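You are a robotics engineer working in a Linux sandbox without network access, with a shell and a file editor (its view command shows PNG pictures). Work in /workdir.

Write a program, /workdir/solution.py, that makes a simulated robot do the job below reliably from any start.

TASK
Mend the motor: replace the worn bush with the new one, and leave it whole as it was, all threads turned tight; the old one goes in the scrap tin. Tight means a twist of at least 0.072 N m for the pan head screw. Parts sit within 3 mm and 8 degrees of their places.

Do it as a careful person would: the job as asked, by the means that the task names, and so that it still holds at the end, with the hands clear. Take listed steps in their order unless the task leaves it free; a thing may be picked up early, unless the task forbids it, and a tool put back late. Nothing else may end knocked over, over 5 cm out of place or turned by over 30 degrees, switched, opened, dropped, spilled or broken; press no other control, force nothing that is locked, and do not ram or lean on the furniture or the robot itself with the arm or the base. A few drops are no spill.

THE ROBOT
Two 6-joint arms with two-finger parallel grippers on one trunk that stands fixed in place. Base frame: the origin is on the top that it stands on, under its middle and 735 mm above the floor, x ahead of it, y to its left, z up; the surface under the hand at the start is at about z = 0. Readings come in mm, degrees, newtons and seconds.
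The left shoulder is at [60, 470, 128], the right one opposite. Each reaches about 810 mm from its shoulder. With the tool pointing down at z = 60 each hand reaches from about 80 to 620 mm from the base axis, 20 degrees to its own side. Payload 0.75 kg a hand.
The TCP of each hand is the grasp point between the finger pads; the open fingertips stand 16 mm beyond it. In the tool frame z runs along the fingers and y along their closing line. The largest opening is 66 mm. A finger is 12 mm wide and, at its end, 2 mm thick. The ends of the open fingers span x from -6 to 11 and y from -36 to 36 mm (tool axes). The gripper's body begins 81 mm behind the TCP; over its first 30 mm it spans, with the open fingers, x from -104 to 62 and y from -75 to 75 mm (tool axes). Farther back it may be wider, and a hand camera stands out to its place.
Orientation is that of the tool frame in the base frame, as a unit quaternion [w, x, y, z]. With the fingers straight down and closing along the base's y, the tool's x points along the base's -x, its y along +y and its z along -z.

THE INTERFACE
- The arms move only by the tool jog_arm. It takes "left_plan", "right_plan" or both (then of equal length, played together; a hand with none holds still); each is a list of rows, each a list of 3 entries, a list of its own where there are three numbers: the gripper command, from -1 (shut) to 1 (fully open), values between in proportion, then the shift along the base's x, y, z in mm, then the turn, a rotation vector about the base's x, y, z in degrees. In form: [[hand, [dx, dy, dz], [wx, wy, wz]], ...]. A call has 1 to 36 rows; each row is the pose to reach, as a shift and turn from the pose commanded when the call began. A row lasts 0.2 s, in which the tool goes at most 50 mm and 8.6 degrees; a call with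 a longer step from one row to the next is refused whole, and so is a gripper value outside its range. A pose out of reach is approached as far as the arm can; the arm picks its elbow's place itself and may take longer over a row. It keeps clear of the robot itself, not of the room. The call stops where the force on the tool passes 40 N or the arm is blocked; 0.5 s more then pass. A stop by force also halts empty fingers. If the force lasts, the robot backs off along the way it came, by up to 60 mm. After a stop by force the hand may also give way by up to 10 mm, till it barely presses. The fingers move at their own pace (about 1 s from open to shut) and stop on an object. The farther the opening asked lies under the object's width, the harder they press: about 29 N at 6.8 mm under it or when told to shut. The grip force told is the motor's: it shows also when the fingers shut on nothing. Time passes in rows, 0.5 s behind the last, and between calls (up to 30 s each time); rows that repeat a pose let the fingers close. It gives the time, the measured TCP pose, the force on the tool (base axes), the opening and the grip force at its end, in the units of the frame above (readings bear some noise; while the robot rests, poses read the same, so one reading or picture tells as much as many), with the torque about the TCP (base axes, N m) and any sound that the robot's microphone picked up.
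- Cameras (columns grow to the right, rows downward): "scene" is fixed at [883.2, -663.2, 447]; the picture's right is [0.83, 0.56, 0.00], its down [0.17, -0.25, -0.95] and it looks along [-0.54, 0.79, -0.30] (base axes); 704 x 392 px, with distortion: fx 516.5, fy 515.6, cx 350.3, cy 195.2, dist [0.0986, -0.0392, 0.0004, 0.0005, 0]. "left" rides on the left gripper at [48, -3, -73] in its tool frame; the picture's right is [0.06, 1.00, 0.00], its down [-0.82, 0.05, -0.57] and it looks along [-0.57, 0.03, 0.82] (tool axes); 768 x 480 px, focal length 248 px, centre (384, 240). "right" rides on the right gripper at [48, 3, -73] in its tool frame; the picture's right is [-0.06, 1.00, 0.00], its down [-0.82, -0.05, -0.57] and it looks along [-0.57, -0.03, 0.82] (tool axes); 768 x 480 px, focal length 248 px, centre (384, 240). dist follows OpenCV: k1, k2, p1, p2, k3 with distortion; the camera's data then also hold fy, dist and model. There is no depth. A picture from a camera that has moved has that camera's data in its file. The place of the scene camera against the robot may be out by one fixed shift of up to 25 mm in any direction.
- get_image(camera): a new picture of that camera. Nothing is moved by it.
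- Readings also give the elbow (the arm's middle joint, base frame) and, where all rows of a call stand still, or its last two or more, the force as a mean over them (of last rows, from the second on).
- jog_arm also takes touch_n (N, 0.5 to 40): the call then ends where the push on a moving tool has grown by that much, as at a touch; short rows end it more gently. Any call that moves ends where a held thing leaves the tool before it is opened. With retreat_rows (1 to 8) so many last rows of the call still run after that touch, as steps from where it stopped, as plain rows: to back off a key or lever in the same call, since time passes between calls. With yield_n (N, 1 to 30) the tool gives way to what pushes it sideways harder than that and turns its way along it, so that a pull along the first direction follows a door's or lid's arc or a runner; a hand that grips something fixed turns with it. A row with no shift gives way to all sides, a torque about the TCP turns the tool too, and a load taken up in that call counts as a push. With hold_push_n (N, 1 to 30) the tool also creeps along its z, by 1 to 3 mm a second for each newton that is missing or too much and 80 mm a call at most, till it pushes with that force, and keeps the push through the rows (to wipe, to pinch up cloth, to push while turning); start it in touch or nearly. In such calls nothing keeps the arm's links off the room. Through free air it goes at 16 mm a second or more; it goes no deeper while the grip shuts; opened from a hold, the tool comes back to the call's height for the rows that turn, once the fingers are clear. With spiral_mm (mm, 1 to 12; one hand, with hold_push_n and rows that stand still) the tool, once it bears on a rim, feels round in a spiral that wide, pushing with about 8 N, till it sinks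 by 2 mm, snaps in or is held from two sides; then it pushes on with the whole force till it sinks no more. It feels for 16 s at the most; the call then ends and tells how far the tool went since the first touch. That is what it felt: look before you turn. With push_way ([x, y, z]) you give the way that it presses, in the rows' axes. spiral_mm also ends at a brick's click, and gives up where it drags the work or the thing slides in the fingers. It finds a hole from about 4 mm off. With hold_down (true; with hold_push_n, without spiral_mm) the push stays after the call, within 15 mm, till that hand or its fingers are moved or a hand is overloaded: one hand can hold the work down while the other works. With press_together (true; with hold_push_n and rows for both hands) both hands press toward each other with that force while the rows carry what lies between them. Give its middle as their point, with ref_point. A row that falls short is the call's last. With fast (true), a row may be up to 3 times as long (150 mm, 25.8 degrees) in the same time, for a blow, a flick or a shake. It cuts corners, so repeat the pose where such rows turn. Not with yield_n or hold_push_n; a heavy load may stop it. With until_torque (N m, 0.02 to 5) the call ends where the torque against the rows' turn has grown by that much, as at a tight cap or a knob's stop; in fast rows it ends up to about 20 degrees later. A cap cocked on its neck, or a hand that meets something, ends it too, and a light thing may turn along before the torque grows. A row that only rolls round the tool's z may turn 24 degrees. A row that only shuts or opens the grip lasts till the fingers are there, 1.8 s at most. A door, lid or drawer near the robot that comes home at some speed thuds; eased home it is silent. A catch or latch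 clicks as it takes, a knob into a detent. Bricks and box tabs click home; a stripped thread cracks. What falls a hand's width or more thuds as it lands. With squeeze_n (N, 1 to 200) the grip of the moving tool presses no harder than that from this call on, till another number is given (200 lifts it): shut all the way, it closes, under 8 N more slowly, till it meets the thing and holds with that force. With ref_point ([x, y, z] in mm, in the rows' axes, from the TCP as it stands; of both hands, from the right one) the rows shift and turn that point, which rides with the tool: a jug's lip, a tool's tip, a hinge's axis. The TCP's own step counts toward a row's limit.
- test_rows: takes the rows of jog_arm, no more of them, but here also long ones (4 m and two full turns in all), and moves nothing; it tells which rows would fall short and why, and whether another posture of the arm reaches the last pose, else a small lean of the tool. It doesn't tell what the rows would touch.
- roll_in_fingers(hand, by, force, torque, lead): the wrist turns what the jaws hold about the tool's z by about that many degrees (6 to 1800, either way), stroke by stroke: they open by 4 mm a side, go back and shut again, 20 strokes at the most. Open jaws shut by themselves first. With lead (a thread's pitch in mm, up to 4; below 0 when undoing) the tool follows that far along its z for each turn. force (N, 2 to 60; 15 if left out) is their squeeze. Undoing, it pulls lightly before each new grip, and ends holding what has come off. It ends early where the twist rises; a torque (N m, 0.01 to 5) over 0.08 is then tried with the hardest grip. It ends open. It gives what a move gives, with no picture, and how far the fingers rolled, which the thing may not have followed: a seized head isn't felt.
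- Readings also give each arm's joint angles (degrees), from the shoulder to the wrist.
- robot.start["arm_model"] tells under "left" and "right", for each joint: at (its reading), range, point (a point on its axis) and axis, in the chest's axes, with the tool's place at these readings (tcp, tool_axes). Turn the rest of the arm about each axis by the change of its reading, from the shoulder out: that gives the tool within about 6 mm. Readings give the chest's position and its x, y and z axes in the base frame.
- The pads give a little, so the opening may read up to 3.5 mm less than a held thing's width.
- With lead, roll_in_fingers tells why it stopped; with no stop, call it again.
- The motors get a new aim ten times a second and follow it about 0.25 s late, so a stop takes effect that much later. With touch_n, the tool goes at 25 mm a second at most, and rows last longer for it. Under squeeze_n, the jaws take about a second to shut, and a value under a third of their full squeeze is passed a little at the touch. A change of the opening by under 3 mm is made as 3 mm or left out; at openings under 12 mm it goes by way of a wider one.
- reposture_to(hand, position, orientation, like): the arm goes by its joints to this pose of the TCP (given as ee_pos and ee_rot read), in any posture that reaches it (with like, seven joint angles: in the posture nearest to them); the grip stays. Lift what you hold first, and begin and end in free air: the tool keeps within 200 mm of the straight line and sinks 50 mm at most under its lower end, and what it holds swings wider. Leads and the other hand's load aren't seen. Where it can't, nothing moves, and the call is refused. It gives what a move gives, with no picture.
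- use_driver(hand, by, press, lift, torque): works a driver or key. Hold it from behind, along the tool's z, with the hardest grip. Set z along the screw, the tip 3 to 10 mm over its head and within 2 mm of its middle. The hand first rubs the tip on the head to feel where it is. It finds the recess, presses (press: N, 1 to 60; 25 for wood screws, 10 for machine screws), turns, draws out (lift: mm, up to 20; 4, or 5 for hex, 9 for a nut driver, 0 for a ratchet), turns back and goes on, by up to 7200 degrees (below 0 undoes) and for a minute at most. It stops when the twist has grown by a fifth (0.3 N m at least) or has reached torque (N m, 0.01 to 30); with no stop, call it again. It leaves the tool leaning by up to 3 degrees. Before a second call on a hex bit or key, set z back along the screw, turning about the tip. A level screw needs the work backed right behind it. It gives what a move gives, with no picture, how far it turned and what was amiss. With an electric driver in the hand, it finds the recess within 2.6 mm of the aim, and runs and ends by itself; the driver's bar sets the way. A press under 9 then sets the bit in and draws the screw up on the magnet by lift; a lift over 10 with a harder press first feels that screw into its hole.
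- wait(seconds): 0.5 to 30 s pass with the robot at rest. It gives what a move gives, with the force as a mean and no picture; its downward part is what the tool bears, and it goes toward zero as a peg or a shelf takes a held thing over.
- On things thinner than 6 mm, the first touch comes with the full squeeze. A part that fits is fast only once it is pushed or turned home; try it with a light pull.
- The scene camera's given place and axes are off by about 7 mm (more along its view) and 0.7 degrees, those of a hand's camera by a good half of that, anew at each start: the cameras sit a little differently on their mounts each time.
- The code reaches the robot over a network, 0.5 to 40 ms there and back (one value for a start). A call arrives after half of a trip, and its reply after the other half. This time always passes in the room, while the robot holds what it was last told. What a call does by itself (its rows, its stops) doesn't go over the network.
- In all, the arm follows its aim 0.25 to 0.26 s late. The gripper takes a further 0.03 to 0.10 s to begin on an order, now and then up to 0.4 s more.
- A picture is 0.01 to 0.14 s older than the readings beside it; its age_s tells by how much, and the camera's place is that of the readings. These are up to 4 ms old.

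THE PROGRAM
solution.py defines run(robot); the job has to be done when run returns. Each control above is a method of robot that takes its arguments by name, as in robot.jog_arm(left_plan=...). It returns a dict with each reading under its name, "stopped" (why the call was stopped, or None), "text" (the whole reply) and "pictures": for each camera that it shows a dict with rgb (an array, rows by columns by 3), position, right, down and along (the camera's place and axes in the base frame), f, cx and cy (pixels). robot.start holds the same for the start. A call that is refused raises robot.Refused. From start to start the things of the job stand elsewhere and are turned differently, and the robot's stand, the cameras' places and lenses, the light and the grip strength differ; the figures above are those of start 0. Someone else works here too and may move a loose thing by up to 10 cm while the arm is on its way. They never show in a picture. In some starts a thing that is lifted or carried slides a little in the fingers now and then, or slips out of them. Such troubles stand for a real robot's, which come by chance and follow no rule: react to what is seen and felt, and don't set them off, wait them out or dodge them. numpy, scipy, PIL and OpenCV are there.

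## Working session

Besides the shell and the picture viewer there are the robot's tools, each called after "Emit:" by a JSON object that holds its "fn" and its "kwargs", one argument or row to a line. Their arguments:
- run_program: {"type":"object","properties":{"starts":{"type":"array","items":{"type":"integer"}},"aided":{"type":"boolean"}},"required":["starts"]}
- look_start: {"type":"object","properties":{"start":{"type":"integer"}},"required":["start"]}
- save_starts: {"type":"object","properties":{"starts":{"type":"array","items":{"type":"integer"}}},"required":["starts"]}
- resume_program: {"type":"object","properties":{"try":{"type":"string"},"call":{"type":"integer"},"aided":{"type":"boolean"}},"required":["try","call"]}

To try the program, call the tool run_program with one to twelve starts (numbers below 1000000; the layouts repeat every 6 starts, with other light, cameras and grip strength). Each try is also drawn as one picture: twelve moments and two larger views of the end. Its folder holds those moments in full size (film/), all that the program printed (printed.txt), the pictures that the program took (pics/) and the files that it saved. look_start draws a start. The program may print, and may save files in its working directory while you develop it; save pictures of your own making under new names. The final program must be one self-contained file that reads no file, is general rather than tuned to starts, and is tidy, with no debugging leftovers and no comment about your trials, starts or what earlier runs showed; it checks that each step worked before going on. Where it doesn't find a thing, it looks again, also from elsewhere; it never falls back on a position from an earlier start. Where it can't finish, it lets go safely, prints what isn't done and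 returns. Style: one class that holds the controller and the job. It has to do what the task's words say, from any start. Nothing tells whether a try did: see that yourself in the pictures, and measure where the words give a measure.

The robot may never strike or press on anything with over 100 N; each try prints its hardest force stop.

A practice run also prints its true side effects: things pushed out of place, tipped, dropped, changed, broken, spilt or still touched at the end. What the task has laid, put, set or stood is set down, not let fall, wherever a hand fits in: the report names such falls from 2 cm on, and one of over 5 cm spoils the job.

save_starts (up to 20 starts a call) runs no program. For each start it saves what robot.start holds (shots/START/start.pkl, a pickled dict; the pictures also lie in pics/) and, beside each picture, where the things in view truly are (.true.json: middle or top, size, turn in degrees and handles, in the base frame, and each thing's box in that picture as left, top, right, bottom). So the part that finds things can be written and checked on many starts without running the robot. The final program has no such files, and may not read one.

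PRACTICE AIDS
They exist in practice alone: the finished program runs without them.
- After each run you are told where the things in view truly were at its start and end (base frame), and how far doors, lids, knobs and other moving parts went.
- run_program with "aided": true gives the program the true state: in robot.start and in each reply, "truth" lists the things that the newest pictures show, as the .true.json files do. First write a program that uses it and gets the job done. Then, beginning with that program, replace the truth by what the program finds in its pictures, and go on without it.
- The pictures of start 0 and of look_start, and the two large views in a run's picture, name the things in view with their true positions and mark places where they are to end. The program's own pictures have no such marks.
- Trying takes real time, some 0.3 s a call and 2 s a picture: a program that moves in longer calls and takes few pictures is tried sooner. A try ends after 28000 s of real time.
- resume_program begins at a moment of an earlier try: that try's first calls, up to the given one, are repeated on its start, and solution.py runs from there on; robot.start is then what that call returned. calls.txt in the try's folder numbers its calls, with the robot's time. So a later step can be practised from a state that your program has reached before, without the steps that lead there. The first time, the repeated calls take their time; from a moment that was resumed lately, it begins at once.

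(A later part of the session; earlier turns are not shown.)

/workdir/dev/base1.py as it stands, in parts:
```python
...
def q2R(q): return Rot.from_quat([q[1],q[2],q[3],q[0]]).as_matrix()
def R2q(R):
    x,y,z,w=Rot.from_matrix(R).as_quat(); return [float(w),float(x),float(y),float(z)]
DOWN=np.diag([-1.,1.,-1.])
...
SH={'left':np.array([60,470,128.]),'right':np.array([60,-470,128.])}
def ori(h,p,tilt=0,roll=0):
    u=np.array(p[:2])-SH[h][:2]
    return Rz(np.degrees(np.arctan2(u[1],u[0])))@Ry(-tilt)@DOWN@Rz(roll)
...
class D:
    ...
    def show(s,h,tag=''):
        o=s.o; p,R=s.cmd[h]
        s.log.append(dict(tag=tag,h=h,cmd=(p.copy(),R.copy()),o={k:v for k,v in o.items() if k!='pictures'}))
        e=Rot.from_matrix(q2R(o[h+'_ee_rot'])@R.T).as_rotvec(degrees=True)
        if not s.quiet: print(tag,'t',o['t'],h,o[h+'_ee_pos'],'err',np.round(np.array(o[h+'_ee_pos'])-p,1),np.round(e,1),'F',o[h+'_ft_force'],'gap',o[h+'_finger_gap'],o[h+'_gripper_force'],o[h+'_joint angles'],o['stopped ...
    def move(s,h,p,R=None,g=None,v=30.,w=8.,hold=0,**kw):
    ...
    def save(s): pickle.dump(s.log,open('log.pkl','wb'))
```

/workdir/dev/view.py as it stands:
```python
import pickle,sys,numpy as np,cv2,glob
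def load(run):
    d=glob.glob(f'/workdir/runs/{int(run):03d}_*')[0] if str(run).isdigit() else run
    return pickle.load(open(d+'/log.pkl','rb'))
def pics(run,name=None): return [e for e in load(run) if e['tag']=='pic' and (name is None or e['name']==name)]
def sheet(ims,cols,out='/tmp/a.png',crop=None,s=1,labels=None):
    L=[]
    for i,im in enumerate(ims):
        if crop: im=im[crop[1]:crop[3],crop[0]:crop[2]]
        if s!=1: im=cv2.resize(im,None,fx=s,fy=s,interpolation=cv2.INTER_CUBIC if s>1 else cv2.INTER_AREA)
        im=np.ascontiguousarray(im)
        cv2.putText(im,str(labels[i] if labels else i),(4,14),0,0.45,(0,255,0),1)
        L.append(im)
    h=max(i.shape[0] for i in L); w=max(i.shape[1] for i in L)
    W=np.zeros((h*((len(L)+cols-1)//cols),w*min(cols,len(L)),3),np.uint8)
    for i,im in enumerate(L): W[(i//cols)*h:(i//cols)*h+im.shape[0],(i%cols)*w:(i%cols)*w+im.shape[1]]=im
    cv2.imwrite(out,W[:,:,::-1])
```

View /tmp/a.png

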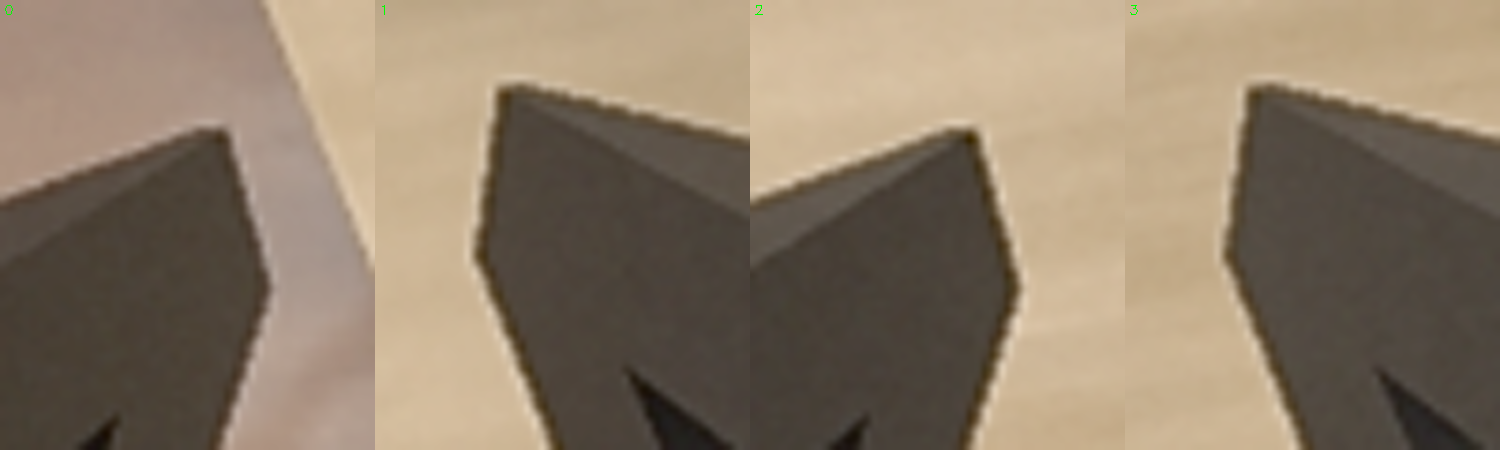

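Emit:
{"fn": "save_starts", "kwargs": {
  "starts": [12,13,14,15,16,17,18,19,20,21,22,23,24,25,26,27,28,29,30,31]
}}

```text
shots/12: start.pkl, pics/000_scene.true.json, pics/000_right.true.json, pics/000_left.true.json
shots/13: start.pkl, pics/000_scene.true.json, pics/000_right.true.json, pics/000_left.true.json
shots/14: start.pkl, pics/000_scene.true.json, pics/000_right.true.json, pics/000_left.true.json
shots/15: start.pkl, pics/000_scene.true.json, pics/000_right.true.json, pics/000_left.true.json
shots/16: start.pkl, pics/000_scene.true.json, pics/000_right.true.json, pics/000_left.true.json
shots/17: start.pkl, pics/000_scene.true.json, pics/000_right.true.json, pics/000_left.true.json
shots/18: start.pkl, pics/000_scene.true.json, pics/000_right.true.json, pics/000_left.true.json
shots/19: start.pkl, pics/000_scene.true.json, pics/000_right.true.json, pics/000_left.true.json
shots/20: start.pkl, pics/000_scene.true.json, pics/000_right.true.json, pics/000_left.true.json
shots/21: start.pkl, pics/000_scene.true.json, pics/000_right.true.json, pics/000_left.true.json
shots/22: start.pkl, pics/000_scene.true.json, pics/000_right.true.json, pics/000_left.true.json
shots/23: start.pkl, pics/000_scene.true.json, pics/000_right.true.json, pics/000_left.true.json
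shots/24: start.pkl, pics/000_scene.true.json, pics/000_right.true.json, pics/000_left.true.json
shots/25: start.pkl, pics/000_scene.true.json, pics/000_right.true.json, pics/000_left.true.json
shots/26: start.pkl, pics/000_scene.true.json, pics/000_right.true.json, pics/000_left.true.json
shots/27: start.pkl, pics/000_scene.true.json, pics/000_right.true.json, pics/000_left.true.json
shots/28: start.pkl, pics/000_scene.true.json, pics/000_right.true.json, pics/000_left.true.json
shots/29: start.pkl, pics/000_scene.true.json, pics/000_right.true.json, pics/000_left.true.json
shots/30: start.pkl, pics/000_scene.true.json, pics/000_right.true.json, pics/000_left.true.json
shots/31: start.pkl, pics/000_scene.true.json, pics/000_right.true.json, pics/000_left.true.json
```

```bash
cd /workdir/dev; cat > an4.py <<'EOF'
from view import *; from base1 import *
def camR(p): return np.array([p['right'],p['down'],p['along']]).T
ims=[]
for s in range(32):
    d=pickle.load(open(f'/workdir/shots/{s}/start.pkl','rb'))
    row=[]
    for h in('left','right'):
        p=np.array(d[h+'_ee_pos']); R=q2R(d[h+'_ee_rot']); c=d['pictures'][h]
        row.append(np.r_[R.T@(c['position']-p),Rot.from_matrix(R.T@camR(c)).as_rotvec(degrees=True),c['f'],c['cx'],c['cy'],c['rgb'].shape[1],len(c)])
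    if s%3==0: print(s,*row)
    if s<32: ims.append(d['pictures']['right']['rgb'])
    import json
    T={t['name']:t for c in('scene','left','right') for t in json.load(open(f'/workdir/shots/{s}/pics/000_{c}.true.json'))['things'] if 'centre' in t}
    k=[T[n]['centre'] for n in('new bush','customer motor','scrap tin')]
    if k!=[[480,100,22],[415,-50,87],[390,250,23]]: print('DIFF',s,k)
sheet(ims[:24],6,crop=(260,140,510,300))
EOF
python3 an4.py
```

```text
0 [ 46.62  -2.82 -73.01 -28.04 -26.41  83.67 247.6  384.   240.   768.     9.  ] [ 47.59   2.97 -72.5  -26.95 -28.48  90.22 247.6  384.   240.   768.     9.  ]
3 [ 48.11  -1.68 -72.57 -28.1  -26.45  83.47 247.6  384.   240.   768.     9.  ] [ 48.25   2.67 -72.37 -26.94 -28.53  90.08 247.6  384.   240.   768.     9.  ]
6 [ 47.41  -2.22 -72.69 -28.27 -26.51  83.52 247.6  384.   240.   768.     9.  ] [ 47.98   3.1  -72.59 -27.07 -28.62  90.17 247.6  384.   240.   768.     9.  ]
9 [ 48.81  -3.14 -72.69 -28.   -26.31  83.67 247.6  384.   240.   768.     9.  ] [ 47.94   2.17 -72.29 -26.97 -28.36  90.22 247.6  384.   240.   768.     9.  ]
12 [ 46.5   -2.68 -72.31 -28.04 -26.48  83.61 247.6  384.   240.   768.     9.  ] [ 47.69   3.61 -72.4  -26.85 -28.57  90.25 247.6  384.   240.   768.     9.  ]
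15 [ 48.01  -3.57 -72.91 -28.04 -26.47  83.63 247.6  384.   240.   768.     9.  ] [ 47.4    2.42 -72.19 -26.88 -28.44  90.18 247.6  384.   240.   768.     9.  ]
18 [ 47.11  -3.38 -72.62 -27.96 -26.57  83.55 247.6  384.   240.   768.     9.  ] [ 47.8    2.67 -72.58 -26.83 -28.51  90.16 247.6  384.   240.   768.     9.  ]
21 [ 47.32  -2.28 -72.68 -27.87 -26.48  83.59 247.6  384.   240.   768.     9.  ] [ 47.7    3.31 -72.9  -26.69 -28.57  90.24 247.6  384.   240.   768.     9.  ]
24 [ 48.61  -3.18 -72.69 -28.06 -26.56  83.7  247.6  384.   240.   768.     9.  ] [ 47.9    2.22 -72.38 -26.92 -28.52  90.2  247.6  384.   240.   768.     9.  ]
27 [ 46.91  -3.47 -72.72 -28.03 -26.43  83.57 247.6  384.   240.   768.     9.  ] [ 47.34   3.31 -72.5  -26.86 -28.56  90.16 247.6  384.   240.   768.     9.  ]
30 [ 47.31  -1.57 -72.78 -28.12 -26.47  83.63 247.6  384.   240.   768.     9.  ] [ 47.99   2.97 -72.4  -26.93 -28.5   90.22 247.6  384.   240.   768.     9.  ]
```

View /tmp/a.png

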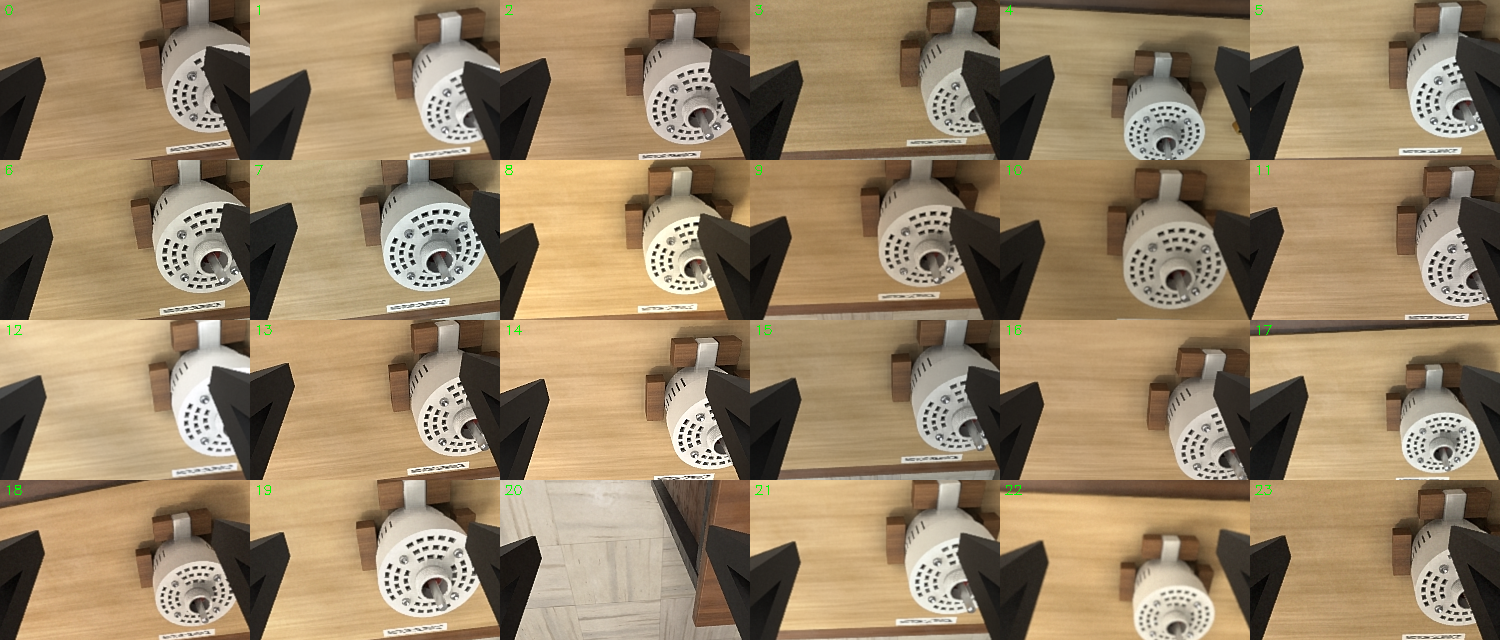

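```bash
cd /workdir/dev; cat > an5.py <<'EOF'
from view import *; from base1 import *
from scipy.optimize import least_squares
from scipy.ndimage import map_coordinates
def camR(p): return np.array([p['right'],p['down'],p['along']]).T
def finger(g,side,guess):
    # guess: upper corner, lower corner, dirs
    U,L,dA,dC=guess
    def segs(U,L): return [(U+dA*6,U+dA*45),(U+(L-U)*.15,U+(L-U)*.85),(L+dC*3,L+dC*22)]
    def pts(U,L):
        P=[];N=[]
        for a,b in segs(U,L):
            t=np.linspace(0,1,16)[:,None]; d=(b-a)/np.linalg.norm(b-a); n=np.array([-d[1],d[0]])
            if n@(a-(U+L)/2-np.array([side*15,5]))<0: n=-n
            P.append(a+(b-a)*t); N.append(np.tile(n,(16,1)))
        return np.array(P),np.array(N)
    P,N=pts(U,L); lg=np.log(cv2.GaussianBlur(g,(0,0),1)+10)
    sh=np.stack(np.meshgrid(np.arange(-28,29),np.arange(-28,29)),-1).reshape(-1,1,2)
    def S(Q): return map_coordinates(lg,[Q[...,1],Q[...,0]],order=1)
    Pf,Nf=P.reshape(-1,2),N.reshape(-1,2)
    sc=np.clip(S(sh+Pf+2.5*Nf)-S(sh+Pf-2.5*Nf),-1,.7).mean(1); b=sh[sc.argmax(),0]
    P=P+b; lines=[]
    for p,n in zip(P,N):
        t=np.arange(-5,5.01,.25); Q=p[:,None]+n[:,None]*t[None,:,None]
        v=map_coordinates(g,[Q[...,1],Q[...,0]],order=1); d=cv2.GaussianBlur(np.gradient(v,axis=1),(9,1),2)
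        k=d[:,4:-4].argmax(1)+4; o=[]
        for i,kk in enumerate(k):
            w=np.clip(d[i]-0.5*d[i,kk],0,None)*(abs(t-t[kk])<2.5); o.append((w@t)/max(w.sum(),1e-6))
        E=p+n*np.array(o)[:,None]; l=cv2.fitLine(E.astype(np.float32),cv2.DIST_HUBER,0,.01,.01).ravel(); nn=np.array([-l[1],l[0]]); lines.append((nn,nn@l[2:],np.std(E@nn)))
    X=lambda a,b: np.linalg.solve([a[0],b[0]],[a[1],b[1]])
    return X(lines[0],lines[1]),X(lines[1],lines[2]),lines,sc.max()
u=lambda *a: np.array(a)/np.linalg.norm(a)
G={'right':[(np.array([299.5,196]),np.array([305.5,218]),u(-28,10),u(-7,21)),(np.array([466,186]),np.array([463,209]),u(30,6.5),u(10,25))]}
G['left']=[(np.array([767-a[0],a[1]]),np.array([767-b[0],b[1]]),c*[-1,1],d*[-1,1]) for a,b,c,d in G['right'][::-1]]
Rc={'right':Rot.from_rotvec([-26.9,-28.52,90.19],degrees=True).as_matrix(),'left':Rot.from_rotvec([-28.05,-26.47,83.61],degrees=True).as_matrix()}
if __name__=='__main__':
  for h in('right','left'):
    out=[]
    for s in range(32):
        d=pickle.load(open(f'/workdir/shots/{s}/start.pkl','rb'))
        if h=='right' and (s==20 or d['right_ee_pos'][2]>300 or d['left_ee_pos'][2]>320): print(s,d['left_ee_pos'],d['right_ee_pos'],d['right_ee_rot'],d['right_joint angles'])
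        g=d['pictures'][h]['rgb'].astype(np.float32).mean(2)
        a=finger(g,-1,G[h][0]); b=finger(g,1,G[h][1])
        ray=lambda uv: Rc[h]@np.r_[(uv-[383.5,239.5])/247.6,1]
        r=[]
        for k in(0,1):
            A,B=ray(a[k]),ray(b[k]); t=np.linalg.lstsq(np.c_[-A,B],[0,66,0],rcond=None)[0]; r+=list((A*t[0]+B*t[1])/2)
        q=max(l[2] for l in a[2]+b[2])
        if q<.3: out.append(r)
        if s<8: print(s,np.array(r),round(q,2),round(a[3],2),round(b[3],2))
    out=np.array(out); print(h,len(out),out.mean(0),out.std(0),(out[:,:3]-out[:,3:]).mean(0),(out[:,:3]-out[:,3:]).std(0))
  for e in pics(4,'blocks')+pics(4,'board')+pics(4,'cap')[:4]:
        g=e['pic']['rgb'].astype(np.float32).mean(2); a=finger(g,-1,G['right'][0]); b=finger(g,1,G['right'][1]); print(a[0],a[1],b[0],b[1])
EOF
python3 an5.py
```

```text
0 [-40.3   -3.05  91.33 -50.78  -3.07  91.27] 0.44 0.7 0.7
1 [-47.36   1.71  92.78 -57.81   1.62  92.79] 0.8 0.7 0.7
2 [-41.76  -1.01  90.68 -51.48  -0.91  90.76] 1.46 0.7 0.57
3 [-41.45   0.09  90.03 -51.87   0.07  90.13] 0.12 0.7 0.69
4 [-39.67   1.18  90.23 -50.16   1.1   90.4 ] 0.1 0.7 0.66
5 [-36.91  -0.63  97.32 -48.84  -0.74  97.35] 1.57 0.7 0.53
6 [-37.51   1.72  86.56 -47.99   1.74  86.81] 1.43 0.7 0.6
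7 [-32.48   0.77  86.25 -42.64   0.55  87.28] 1.45 0.7 0.54
20 [313.9, 163.6, 252.3] [329.6, -714.6, 263.7] [-0.011, 0.003, 1.0, 0.008] [-42.1, 2.4, 0.0, 80.4, -0.1, 98.8, -41.9]
right 7 [-38.62  -1.93  88.6  -49.02  -2.02  88.77] [2.62 2.31 2.15 2.65 2.37 2.2 ] [10.4   0.09 -0.17] [0.08 0.08 0.09]
0 [-39.1    4.15  89.33 -48.57   4.08  89.42] 1.84 0.49 0.45
1 [-38.7    2.75  85.56 -49.15   2.77  85.66] 0.97 0.57 0.65
2 [-37.39  -4.55  82.46 -47.57  -4.57  82.57] 1.61 0.62 0.44
3 [-37.3    2.84  84.9  -46.8    2.89  85.11] 1.89 0.55 0.59
4 [-39.56   3.89  91.09 -49.86   3.82  90.88] 3.08 0.55 0.45
5 [-32.83   6.67  83.8  -42.57   7.09  82.16] 0.86 0.56 0.54
6 [-41.97   4.    92.23 -54.38   4.89  94.8 ] 1.44 0.39 0.45
7 [-40.26   4.58  86.55 -53.45   6.74  90.53] 2.7 0.42 0.58
left 2 [-34.3    4.05  81.16 -44.52   4.18  81.29] [0.4  0.15 0.72 0.47 0.22 0.56] [10.22 -0.13 -0.13] [0.07 0.07 0.16]
[299.51 195.5 ] [305.83 217.93] [466.13 184.86] [462.65 208.41]
[299.49 195.5 ] [305.83 217.89] [466.1  184.84] [462.68 208.37]
[299.51 195.54] [305.83 217.98] [466.04 184.82] [462.67 208.53]
[299.47 195.55] [305.75 217.96] [466.12 184.86] [462.61 208.39]
[299.46 195.39] [305.79 218.19] [466.11 184.84] [462.59 208.32]
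[300.47 198.5 ] [305.75 217.86] [466.1 184.9] [462.69 207.68]
[299.35 195.49] [306.14 217.13] [466.16 184.8 ] [462.72 208.65]
[299.27 195.54] [305.92 217.67] [466.05 184.8 ] [462.58 208.5 ]
```

```bash
cd /workdir
cat dev/base1.py > solution.py; cat >> solution.py <<'EOF'
def run(robot):
    d=D(robot); d.quiet=True
    rng=np.random.default_rng(0)
    for h,cs in (('left',[([400,250,150],0,0),([470,130,90],5,0)]),('right',[([430,-50,200],16,0),([400,-220,80],0,30),([450,-400,80],0,0)])):
        p=np.array([400,300*(1 if h=='left' else -1),220.]); R=DOWN
        d.o=robot.reposture_to(hand=h,position=p.tolist(),orientation=R2q(R)); d.cmd[h]=(p,R); d.show(h,'rep'); print(d.o['text'][:200])
        for c,t,r in cs:
            c=np.array(c,float); R0=ori(h,c,t,r)
            d.move(h,[c[0],c[1],200],R0); d.move(h,c,R0)
            for k in range(16):
                d.move(h,c+rng.uniform(-12,12,3),Rot.from_rotvec(rng.uniform(-3,3,3),degrees=True).as_matrix()@R0,v=[30,4][k%2],w=[8,1][k%2])
                if k%4==0:
                    d.o=robot.wait(seconds=2); d.show(h,'wait')
            d.move(h,[c[0],c[1],200],R0)
        d.move(h,p,DOWN)
    d.save()
EOF
```

```text
(no output)
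```

Emit:
{"fn": "run_program", "kwargs": {
  "starts": [0,1,2]
}}

```text
start 0: the program ran to its end; ended at 171 s after 119 calls; force stops 0; side effects: none; picture: runs/006_start0/film.png
truly, at the start (base frame, mm): new bush middle [480.0, 100.0, 22.0], turned 90.0 degrees; vented end cap middle [430.0, -50.0, 104.0], turned 90.0 degrees; pan head screw middle [405.0, -75.0, 110.0], turned 90.0 degrees; pan head screw middle [455.0, -75.0, 110.0], turned 90.0 degrees; pan head screw middle [455.0, -25.0, 110.0], turned 90.0 degrees; scrap tin top [390.0, 250.0, 16.0], turned 90.0 degrees; motor leaflet middle [170.0, -113.0, 133.0], turned 88.0 degrees; customer motor middle [415.0, -50.0, 87.0], turned 90.0 degrees; motor service board middle [460.0, -50.0, 19.0], turned 90.0 degrees; scrap tin middle [390.0, 250.0, 23.0], turned 90.0 degrees; service screwdriver middle [560.0, 240.0, 27.0], turned -90.0 degrees
truly, at the end (base frame, mm): new bush middle [480.0, 100.0, 22.0], turned 90.0 degrees; vented end cap middle [430.0, -50.0, 104.0], turned 90.0 degrees; bush retainer middle [430.0, -50.0, 95.0], turned 90.0 degrees; pan head screw middle [405.0, -75.0, 110.0], turned 90.0 degrees; pan head screw middle [455.0, -75.0, 110.0], turned 90.0 degrees; pan head screw middle [455.0, -25.0, 110.0], turned 90.0 degrees; scrap tin top [390.0, 250.0, 16.0], turned 90.0 degrees; scrap tin middle [390.0, 250.0, 23.0], turned 90.0 degrees; service screwdriver middle [560.0, 240.0, 27.0], turned -90.0 degrees; customer motor middle [415.0, -50.0, 87.0], turned 90.0 degrees; motor leaflet middle [170.0, -113.0, 133.0], turned 88.0 degrees; motor service board middle [460.0, -50.0, 19.0], turned 90.0 degrees
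t: 1.4
left_ee_pos: [400.7, 298.1, 210.2]
left_ee_rot: [-0.011, 0.0, 1.0, 0.007]
left_ft_force: [4.0, -2.9, 1.5]
left_moment: [0.03, 0.02, 0.02]
left_finger_gap: 66.0
left_gripper_force: 0.0
left_join
t: 70.9
left_ee_pos: [399.9, 297.7, 209.4]
left_ee_rot: [-0.013, 0.004, 1.0, 0.005]
left_ft_force: [3.6, -1.2, 0.7]
left_moment: [-0.07, -0.04, -0.01]
left_finger_gap: 66.0
left_gripper_force: 0.0
lef

start 1: the program ran to its end; ended at 174 s after 119 calls; force stops 0; side effects: none; picture: runs/006_start1/film.png
truly, at the start (base frame, mm): new bush middle [480.0, 100.0, 22.0], turned 90.0 degrees; vented end cap middle [430.0, -50.0, 104.0], turned 90.0 degrees; pan head screw middle [405.0, -25.0, 110.0], turned 90.0 degrees; pan head screw middle [405.0, -75.0, 110.0], turned 90.0 degrees; pan head screw middle [455.0, -75.0, 110.0], turned 90.0 degrees; pan head screw middle [455.0, -25.0, 110.0], turned 90.0 degrees; scrap tin top [390.0, 250.0, 16.0], turned 90.0 degrees; motor leaflet middle [164.0, -117.0, 133.0], turned 90.0 degrees; customer motor middle [415.0, -50.0, 87.0], turned 90.0 degrees; scrap tin middle [390.0, 250.0, 23.0], turned 90.0 degrees; motor service board middle [460.0, -50.0, 19.0], turned 90.0 degrees; service screwdriver middle [560.0, 240.0, 27.0], turned -90.0 degrees
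truly, at the end (base frame, mm): new bush middle [480.0, 100.0, 22.0], turned 90.0 degrees; vented end cap middle [430.0, -50.0, 104.0], turned 90.0 degrees; bush retainer middle [430.0, -50.0, 95.0], turned 90.0 degrees; pan head screw middle [405.0, -25.0, 110.0], turned 90.0 degrees; pan head screw middle [405.0, -75.0, 110.0], turned 90.0 degrees; pan head screw middle [455.0, -75.0, 110.0], turned 90.0 degrees; pan head screw middle [455.0, -25.0, 110.0], turned 90.0 degrees; scrap tin top [390.0, 250.0, 16.0], turned 90.0 degrees; scrap tin middle [390.0, 250.0, 23.0], turned 90.0 degrees; service screwdriver middle [560.0, 240.0, 27.0], turned -90.0 degrees; customer motor middle [415.0, -50.0, 87.0], turned 90.0 degrees; motor leaflet middle [164.0, -117.0, 133.0], turned 90.0 degrees; motor service board middle [460.0, -50.0, 19.0], turned 90.0 degrees
t: 1.2
left_ee_pos: [401.5, 297.8, 209.8]
left_ee_rot: [-0.012, 0.0, 1.0, 0.009]
left_ft_force: [4.3, -2.1, 0.7]
left_moment: [0.03, -0.01, 0.06]
left_finger_gap: 66.0
left_gripper_force: 0.1
left_joi
t: 71.7
left_ee_pos: [401.2, 297.0, 210.4]
left_ee_rot: [-0.012, 0.004, 1.0, 0.005]
left_ft_force: [3.4, -1.7, 0.3]
left_moment: [0.01, 0.01, -0.04]
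left_finger_gap: 66.0
left_gripper_force: 0.1
left_

start 2: the program ran to its end; ended at 174 s after 119 calls; force stops 0; side effects: none; picture: runs/006_start2/film.png
truly, at the start (base frame, mm): new bush middle [480.0, 100.0, 22.0], turned 90.0 degrees; oil slinger middle [430.0, -50.0, 114.0], turned 90.0 degrees; vented end cap middle [430.0, -50.0, 104.0], turned 90.0 degrees; bush retainer middle [430.0, -50.0, 95.0], turned 90.0 degrees; pan head screw middle [405.0, -24.0, 110.0], turned 90.0 degrees; pan head screw middle [405.0, -75.0, 110.0], turned 90.0 degrees; pan head screw middle [455.0, -75.0, 110.0], turned 90.0 degrees; pan head screw middle [455.0, -24.0, 110.0], turned 90.0 degrees; scrap tin top [390.0, 250.0, 16.0], turned 90.0 degrees; motor leaflet middle [175.0, -35.0, 133.0], turned 88.0 degrees; customer motor middle [415.0, -50.0, 87.0], turned 90.0 degrees; motor service board middle [460.0, -50.0, 19.0], turned 90.0 degrees; scrap tin middle [390.0, 250.0, 23.0], turned 90.0 degrees; service screwdriver middle [560.0, 240.0, 27.0], turned -90.0 degrees
truly, at the end (base frame, mm): new bush middle [480.0, 100.0, 22.0], turned 90.0 degrees; oil slinger middle [430.0, -50.0, 114.0], turned 90.0 degrees; vented end cap middle [430.0, -50.0, 104.0], turned 90.0 degrees; bush retainer middle [430.0, -50.0, 95.0], turned 90.0 degrees; pan head screw middle [405.0, -24.0, 110.0], turned 90.0 degrees; pan head screw middle [405.0, -75.0, 110.0], turned 90.0 degrees; pan head screw middle [455.0, -75.0, 110.0], turned 90.0 degrees; pan head screw middle [455.0, -24.0, 110.0], turned 90.0 degrees; scrap tin top [390.0, 250.0, 16.0], turned 90.0 degrees; scrap tin middle [390.0, 250.0, 23.0], turned 90.0 degrees;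 service screwdriver middle [560.0, 240.0, 27.0], turned -90.0 degrees; customer motor middle [415.0, -50.0, 87.0], turned 90.0 degrees; motor service board middle [460.0, -50.0, 19.0], turned 90.0 degrees; motor leaflet middle [175.0, -35.0, 133.0], turned 88.0 degrees
t: 1.4
left_ee_pos: [401.1, 297.9, 209.9]
left_ee_rot: [-0.015, -0.001, 1.0, 0.006]
left_ft_force: [4.2, -2.9, 2.0]
left_moment: [0.01, 0.0, 0.06]
left_finger_gap: 66.1
left_gripper_force: 0.0
left_jo
t: 71.7
left_ee_pos: [400.3, 298.5, 209.4]
left_ee_rot: [-0.011, 0.005, 1.0, 0.007]
left_ft_force: [2.4, -2.0, 0.7]
left_moment: [0.06, 0.04, -0.09]
left_finger_gap: 66.1
left_gripper_force: 0.0
left_
```

```bash
cd /workdir/dev; cat > an6.py <<'EOF'
from view import *; from base1 import *; import kin
def qest(K,o,h):
    q0=np.array(o[h+'_joint angles'])[[0,1,3,4,5,6]]; p,R,J=K.fk(q0,True); J=J*np.pi/180
    e=np.r_[np.array(o[h+'_ee_pos'])-p,Rot.from_matrix(q2R(o[h+'_ee_rot'])@R.T).as_rotvec()]
    W=np.r_[[1/.1]*3,[1/.001]*3]
    return q0+np.linalg.lstsq(np.r_[J*W[:,None],np.eye(6)/.04],np.r_[e*W,np.zeros(6)],rcond=None)[0],e
if __name__=='__main__':
 for st in (0,1,2):
  KK=kin.load(st); L=load(f'/workdir/runs/006_start{st}')
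  rows=[];pq=None
  for e in L:
    h=e['h']; K=KK[h]; o=e['o']; q,er=qest(K,o,h); c,_=K.ik(*e['cmd'],q)
    p,R,J=K.fk(q,True); tau=J.T@np.r_[np.array(o[h+'_ft_force'])/1000,np.array(o[h+'_moment'])]
    if e['tag']=='rep': pq=q
    rows.append((h,e['tag'],q,c-q,q-pq,tau,np.linalg.norm(p[:2]-SH[h][:2]),er)); pq=q
  print('start',st,'fk err',np.std([r[7][:3] for r in rows],0),'wait drift',np.abs([r[4] for r in rows if r[1]=='wait']).mean(0))
  for name,sl in (('L400',rows[2:23]),('L470',rows[25:46]),('Rmot',rows[50:71]),('Rmid',rows[73:94]),('Rblk',rows[96:117])):
    s=name+' '
    for j in range(6):
        for d in(1,-1):
            v=[r[3][j] for r in sl if r[1]=='move' and r[4][j]*d>.15]
            s+=f'{np.mean(v):5.2f}({np.std(v):.2f})' if v else '     -     '
        s+=' |'
    print(s)
  A=np.array([r[3] for r in rows]); T=np.array([r[5] for r in rows])
  for j in range(6):
    k=np.polyfit(A[48:,j],T[48:,j],1); print(j,k,np.std(np.polyval(k,A[48:,j])-T[48:,j]).round(3),end='; ')
  print()
EOF
python3 an6.py
```

```text
start 0 fk err [0.24 0.24 0.3 ] wait drift [0.04 0.12 0.25 0.12 0.18 0.07]
L400  0.41(0.05)-0.28(0.12) |-0.42(0.13)-1.66(0.15) | 0.12(0.25)-0.92(0.18) | 0.13(0.21)-0.28(0.08) |-0.00(0.19)-0.26(0.21) | 0.36(0.23)-0.18(0.23) |
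L470  0.38(0.07)-0.30(0.11) |-0.51(0.13)-2.10(0.16) | 0.10(0.35)-0.99(0.24) | 0.20(0.17)-0.26(0.13) | 0.09(0.11)-0.31(0.32) | 0.39(0.19)-0.30(0.16) |
Rmot  0.25(0.09)-0.24(0.10) |-0.42(0.33)-2.20(0.08) | 0.02(0.45)-1.29(0.48) | 0.15(0.13)-0.13(0.11) | 0.12(0.31)-0.40(0.24) | 0.32(0.08)-0.41(0.14) |
Rmid  0.33(0.08)-0.19(0.08) |-0.40(0.16)-1.70(0.07) | 0.13(0.22)-0.96(0.20) | 0.14(0.18)-0.23(0.11) | 0.13(0.20)-0.38(0.32) | 0.47(0.16)-0.27(0.23) |
Rblk  0.15(0.14)-0.27(0.20) |-0.28(0.22)-1.55(0.14) |-0.03(0.14)-1.09(0.26) | 0.26(0.13)-0.09(0.16) | 0.25(0.23)-0.17(0.22) | 0.26(0.22)-0.42(0.20) |
0 [-0.01  0.02] 0.215; 1 [0.23 0.38] 0.444; 2 [-1.59 -0.84] 0.675; 3 [-0.1   0.01] 0.098; 4 [1.61 0.1 ] 0.746; 5 [-0.1  -0.01] 0.03; 
start 1 fk err [0.23 0.24 0.3 ] wait drift [0.02 0.13 0.25 0.15 0.17 0.07]
L400  0.33(0.11)-0.27(0.08) |-0.41(0.19)-1.55(0.11) | 0.03(0.19)-1.04(0.19) | 0.16(0.14)-0.32(0.11) | 0.20(0.14)-0.24(0.19) | 0.28(0.23)-0.26(0.14) |
L470  0.25(0.07)-0.28(0.07) |-0.57(0.18)-2.20(0.16) | 0.25(0.28)-0.92(0.24) | 0.17(0.17)-0.30(0.20) | 0.03(0.26)-0.38(0.22) | 0.32(0.16)-0.28(0.15) |
Rmot  0.25(0.06)-0.18(0.11) |-0.69(0.48)-2.08(0.26) | 0.07(0.51)-1.05(0.27) | 0.20(0.23)-0.11(0.17) | 0.01(0.14)-0.35(0.24) | 0.23(0.23)-0.27(0.26) |
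Rmid  0.27(0.12)-0.19(0.10) |-0.30(0.16)-1.67(0.07) | 0.07(0.13)-1.13(0.17) | 0.17(0.11)-0.20(0.16) | 0.25(0.15)-0.39(0.19) | 0.41(0.22)-0.33(0.13) |
Rblk  0.24(0.13)-0.14(0.14) |-0.29(0.18)-1.48(0.04) |-0.01(0.06)-1.01(0.32) | 0.18(0.11)-0.19(0.17) | 0.14(0.28)-0.25(0.17) | 0.33(0.21)-0.26(0.17) |
0 [-0.3   0.04] 0.233; 1 [0.18 0.38] 0.535; 2 [-1.69 -0.77] 0.778; 3 [0.   0.01] 0.115; 4 [1.17 0.15] 0.839; 5 [-0.09  0.  ] 0.028; 
start 2 fk err [0.22 0.24 0.29] wait drift [0.04 0.13 0.24 0.1  0.14 0.1 ]
L400  0.37(0.05)-0.37(0.06) |-0.28(0.14)-1.46(0.12) |-0.23(0.17)-1.14(0.28) | 0.25(0.12)-0.23(0.15) | 0.29(0.29)-0.05(0.17) | 0.35(0.16)-0.35(0.07) |
L470  0.29(0.06)-0.32(0.10) |-0.47(0.23)-2.19(0.16) | 0.12(0.30)-0.92(0.61) | 0.28(0.15)-0.15(0.11) | 0.14(0.15)-0.35(0.29) | 0.36(0.12)-0.42(0.22) |
Rmot  0.28(0.07)-0.26(0.06) |-0.22(0.24)-2.23(0.11) | 0.26(0.26)-1.52(0.53) | 0.27(0.17)-0.12(0.13) | 0.45(0.36)-0.44(0.23) | 0.37(0.28)-0.39(0.18) |
Rmid  0.32(0.09)-0.20(0.09) |-0.28(0.10)-1.57(0.06) |-0.10(0.22)-1.06(0.16) | 0.20(0.11)-0.22(0.13) | 0.19(0.15)-0.20(0.15) | 0.44(0.16)-0.28(0.19) |
Rblk  0.26(0.06)-0.13(0.11) |-0.25(0.15)-1.48(0.09) |-0.00(0.12)-1.15(0.20) | 0.22(0.14)-0.10(0.11) | 0.33(0.18)-0.21(0.18) | 0.36(0.18)-0.31(0.25) |
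0 [-0.41  0.03] 0.234; 1 [0.18 0.31] 0.443; 2 [-1.52 -1.  ] 0.593; 3 [ 0.05 -0.  ] 0.117; 4 [ 1.62 -0.13] 0.673; 5 [-0.09  0.  ] 0.032; 
```

```bash
cd /workdir/dev; cat > an7.py <<'EOF'
from an6 import *
L=load(f'/workdir/runs/006_start0'); KK=kin.load(0)
for a,b in zip(L,L[1:]):
    if b['tag']=='wait':
        h=b['h']; f=lambda k: np.array(b['o'][h+k])-a['o'][h+k]
        print(h,f('_ee_pos'),f('_joint angles'),f('_elbow'),a['o'][h+'_ft_force'],b['o'][h+'_ft_force'])
h='left'; P=np.array([e['o']['left_ee_pos']+e['o']['left_joint angles']+e['o']['left_elbow']+e['o']['left_ee_rot'] for e in L[60:]]); print(P.std(0)); print(P[:6])
EOF
python3 an7.py
```

```text
left [ 0.2  0.1 -0.4] [-0.1  0.   0.  -0.1  0.1  0.   0.1] [ 0.9 -0.2 -0.7] [-1.8, 1.3, 0.3] [-1.3, -0.1, 1.3]
left [0.5 0.5 1. ] [ 0.   0.2  0.  -0.4 -0.2  0.4  0. ] [ 0.9 -0.1  0.2] [-2.7, 2.6, -0.6] [-2.7, 1.8, -0.5]
left [-1.4  0.2  0. ] [ 0.  -0.1  0.   0.2  0.2  0.   0. ] [0. 0. 0.] [4.1, -1.7, 0.7] [2.9, -1.8, 0.4]
left [ 0.7 -0.3  0.7] [ 0.   0.1  0.  -0.3 -0.1  0.1  0. ] [ 1.  -0.1  0.1] [-2.4, 1.5, -0.6] [-2.5, 1.4, -1.5]
left [-0.3  0.5 -0.2] [ 0.1 -0.1  0.   0.1 -0.1  0.1 -0.1] [0. 0. 0.] [4.7, -4.4, -0.9] [4.8, -3.4, 0.2]
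left [-0.2  0.4  0.2] [ 0.  -0.2  0.   0.2 -0.1 -0.1  0. ] [-1.  -0.2  0.1] [3.9, -5.3, 0.1] [4.0, -4.0, -0.8]
left [-0.3  0.4 -0.8] [ 0.1 -0.3  0.   0.8 -0.3 -0.9  0.2] [-1.   0.   0.8] [4.6, -3.5, -0.7] [4.4, -3.0, -1.6]
left [ 0.3 -0.3 -0.2] [ 0.   0.3  0.  -0.4  0.   0.3 -0.2] [ 0.8 -1.3 -1.1] [-4.5, 4.2, -0.5] [-3.7, 3.4, -0.2]
right [ 0.7 -1.   0.2] [ 0.  -0.1  0.   0.2 -0.2 -0.1 -0.1] [-0.2  0.1  1. ] [4.7, 5.8, 2.3] [4.6, 4.4, 1.8]
right [0.  0.7 0.8] [ 0.   0.2  0.  -0.5  0.2  0.2  0. ] [ 1.2  0.  -0.8] [-3.9, -5.0, -0.9] [-4.7, -4.7, -1.9]
right [0.2 0.2 0.4] [ 0.1  0.1  0.  -0.3  0.   0.2  0.1] [-0.1 -0.1 -0.9] [-4.0, -5.1, -2.4] [-4.1, -4.4, -0.9]
right [-0.1 -0.3 -0.4] [ 0.  -0.1  0.   0.4 -0.1 -0.2  0. ] [-1.  -0.3  1.1] [5.1, 4.7, 1.2] [4.3, 5.4, 2.0]
right [ 0.1 -1.4 -0.2] [-0.2  0.1  0.   0.1  0.   0.2  0. ] [0. 0. 0.] [0.0, 0.1, 1.6] [-0.2, -0.2, 1.0]
right [ 0.4  0.2 -0.2] [ 0.   0.1  0.  -0.1  0.1  0.   0. ] [0. 0. 0.] [-4.0, -2.8, 0.3] [-2.5, -2.7, -0.7]
right [-0.8  0.6 -0.4] [ 0.  -0.1  0.   0.2  0.2 -0.1  0. ] [ 0.1 -0.2  1.1] [3.6, 2.7, -0.6] [2.8, 2.5, -0.4]
right [0.9 0.4 0.5] [ 0.   0.1  0.  -0.2 -0.2  0.1  0.1] [-0.2  0.  -0.8] [-3.4, -3.0, -0.1] [-1.8, -1.9, -0.8]
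right [1.  1.  0.2] [ 0.1  0.1  0.  -0.2  0.   0.1  0. ] [-0.2 -0.3 -1. ] [-4.1, -1.1, 0.2] [-3.6, -0.5, -0.2]
right [ 0.8 -0.1  0.8] [ 0.1  0.   0.  -0.3 -0.2  0.2  0.1] [0. 0. 0.] [-3.9, -0.1, 0.0] [-3.8, -1.2, 0.1]
right [ 0.4 -0.1  1.3] [ 0.  -0.1  0.  -0.1  0.   0.1  0. ] [-1.   0.1  1.1] [-0.8, 0.2, -2.0] [1.3, -0.1, -2.3]
right [0.3 0.4 0. ] [ 0.   0.1  0.  -0.1  0.2  0.  -0.1] [0. 0. 0.] [-3.4, -0.6, 0.4] [-3.2, -0.5, 0.1]
[0.05 0.37 0.46 0.05 0.09 0.   0.03 0.   0.02 0.05 0.57 0.26 0.02 0.   0.   0.   0.  ]
[[399.1  298.9  210.    26.7    5.1    0.    87.2    0.1   89.4   26.3  136.9  431.1  421.9   -0.01   0.     1.     0.01]
 [399.1  298.9  210.    26.7    5.1    0.    87.2    0.1   89.4   26.3  136.9  431.1  421.9   -0.01   0.     1.     0.01]
 [399.   299.   210.    26.7    5.     0.    87.2    0.1   89.4   26.3  136.9  431.1  421.9   -0.01   0.     1.     0.01]
 [399.   299.1  210.1   26.7    5.     0.    87.2    0.1   89.3   26.3  136.   432.2  422.    -0.01   0.     1.     0.01]
 [399.   299.1  210.1   26.7    5.     0.    87.2    0.1   89.3   26.3  136.   432.2  422.    -0.01   0.     1.     0.01]
 [399.   299.1  210.1   26.7    5.     0.    87.3    0.1   89.3   26.3  136.   432.2  422.    -0.01   0.     1.     0.01]]
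```

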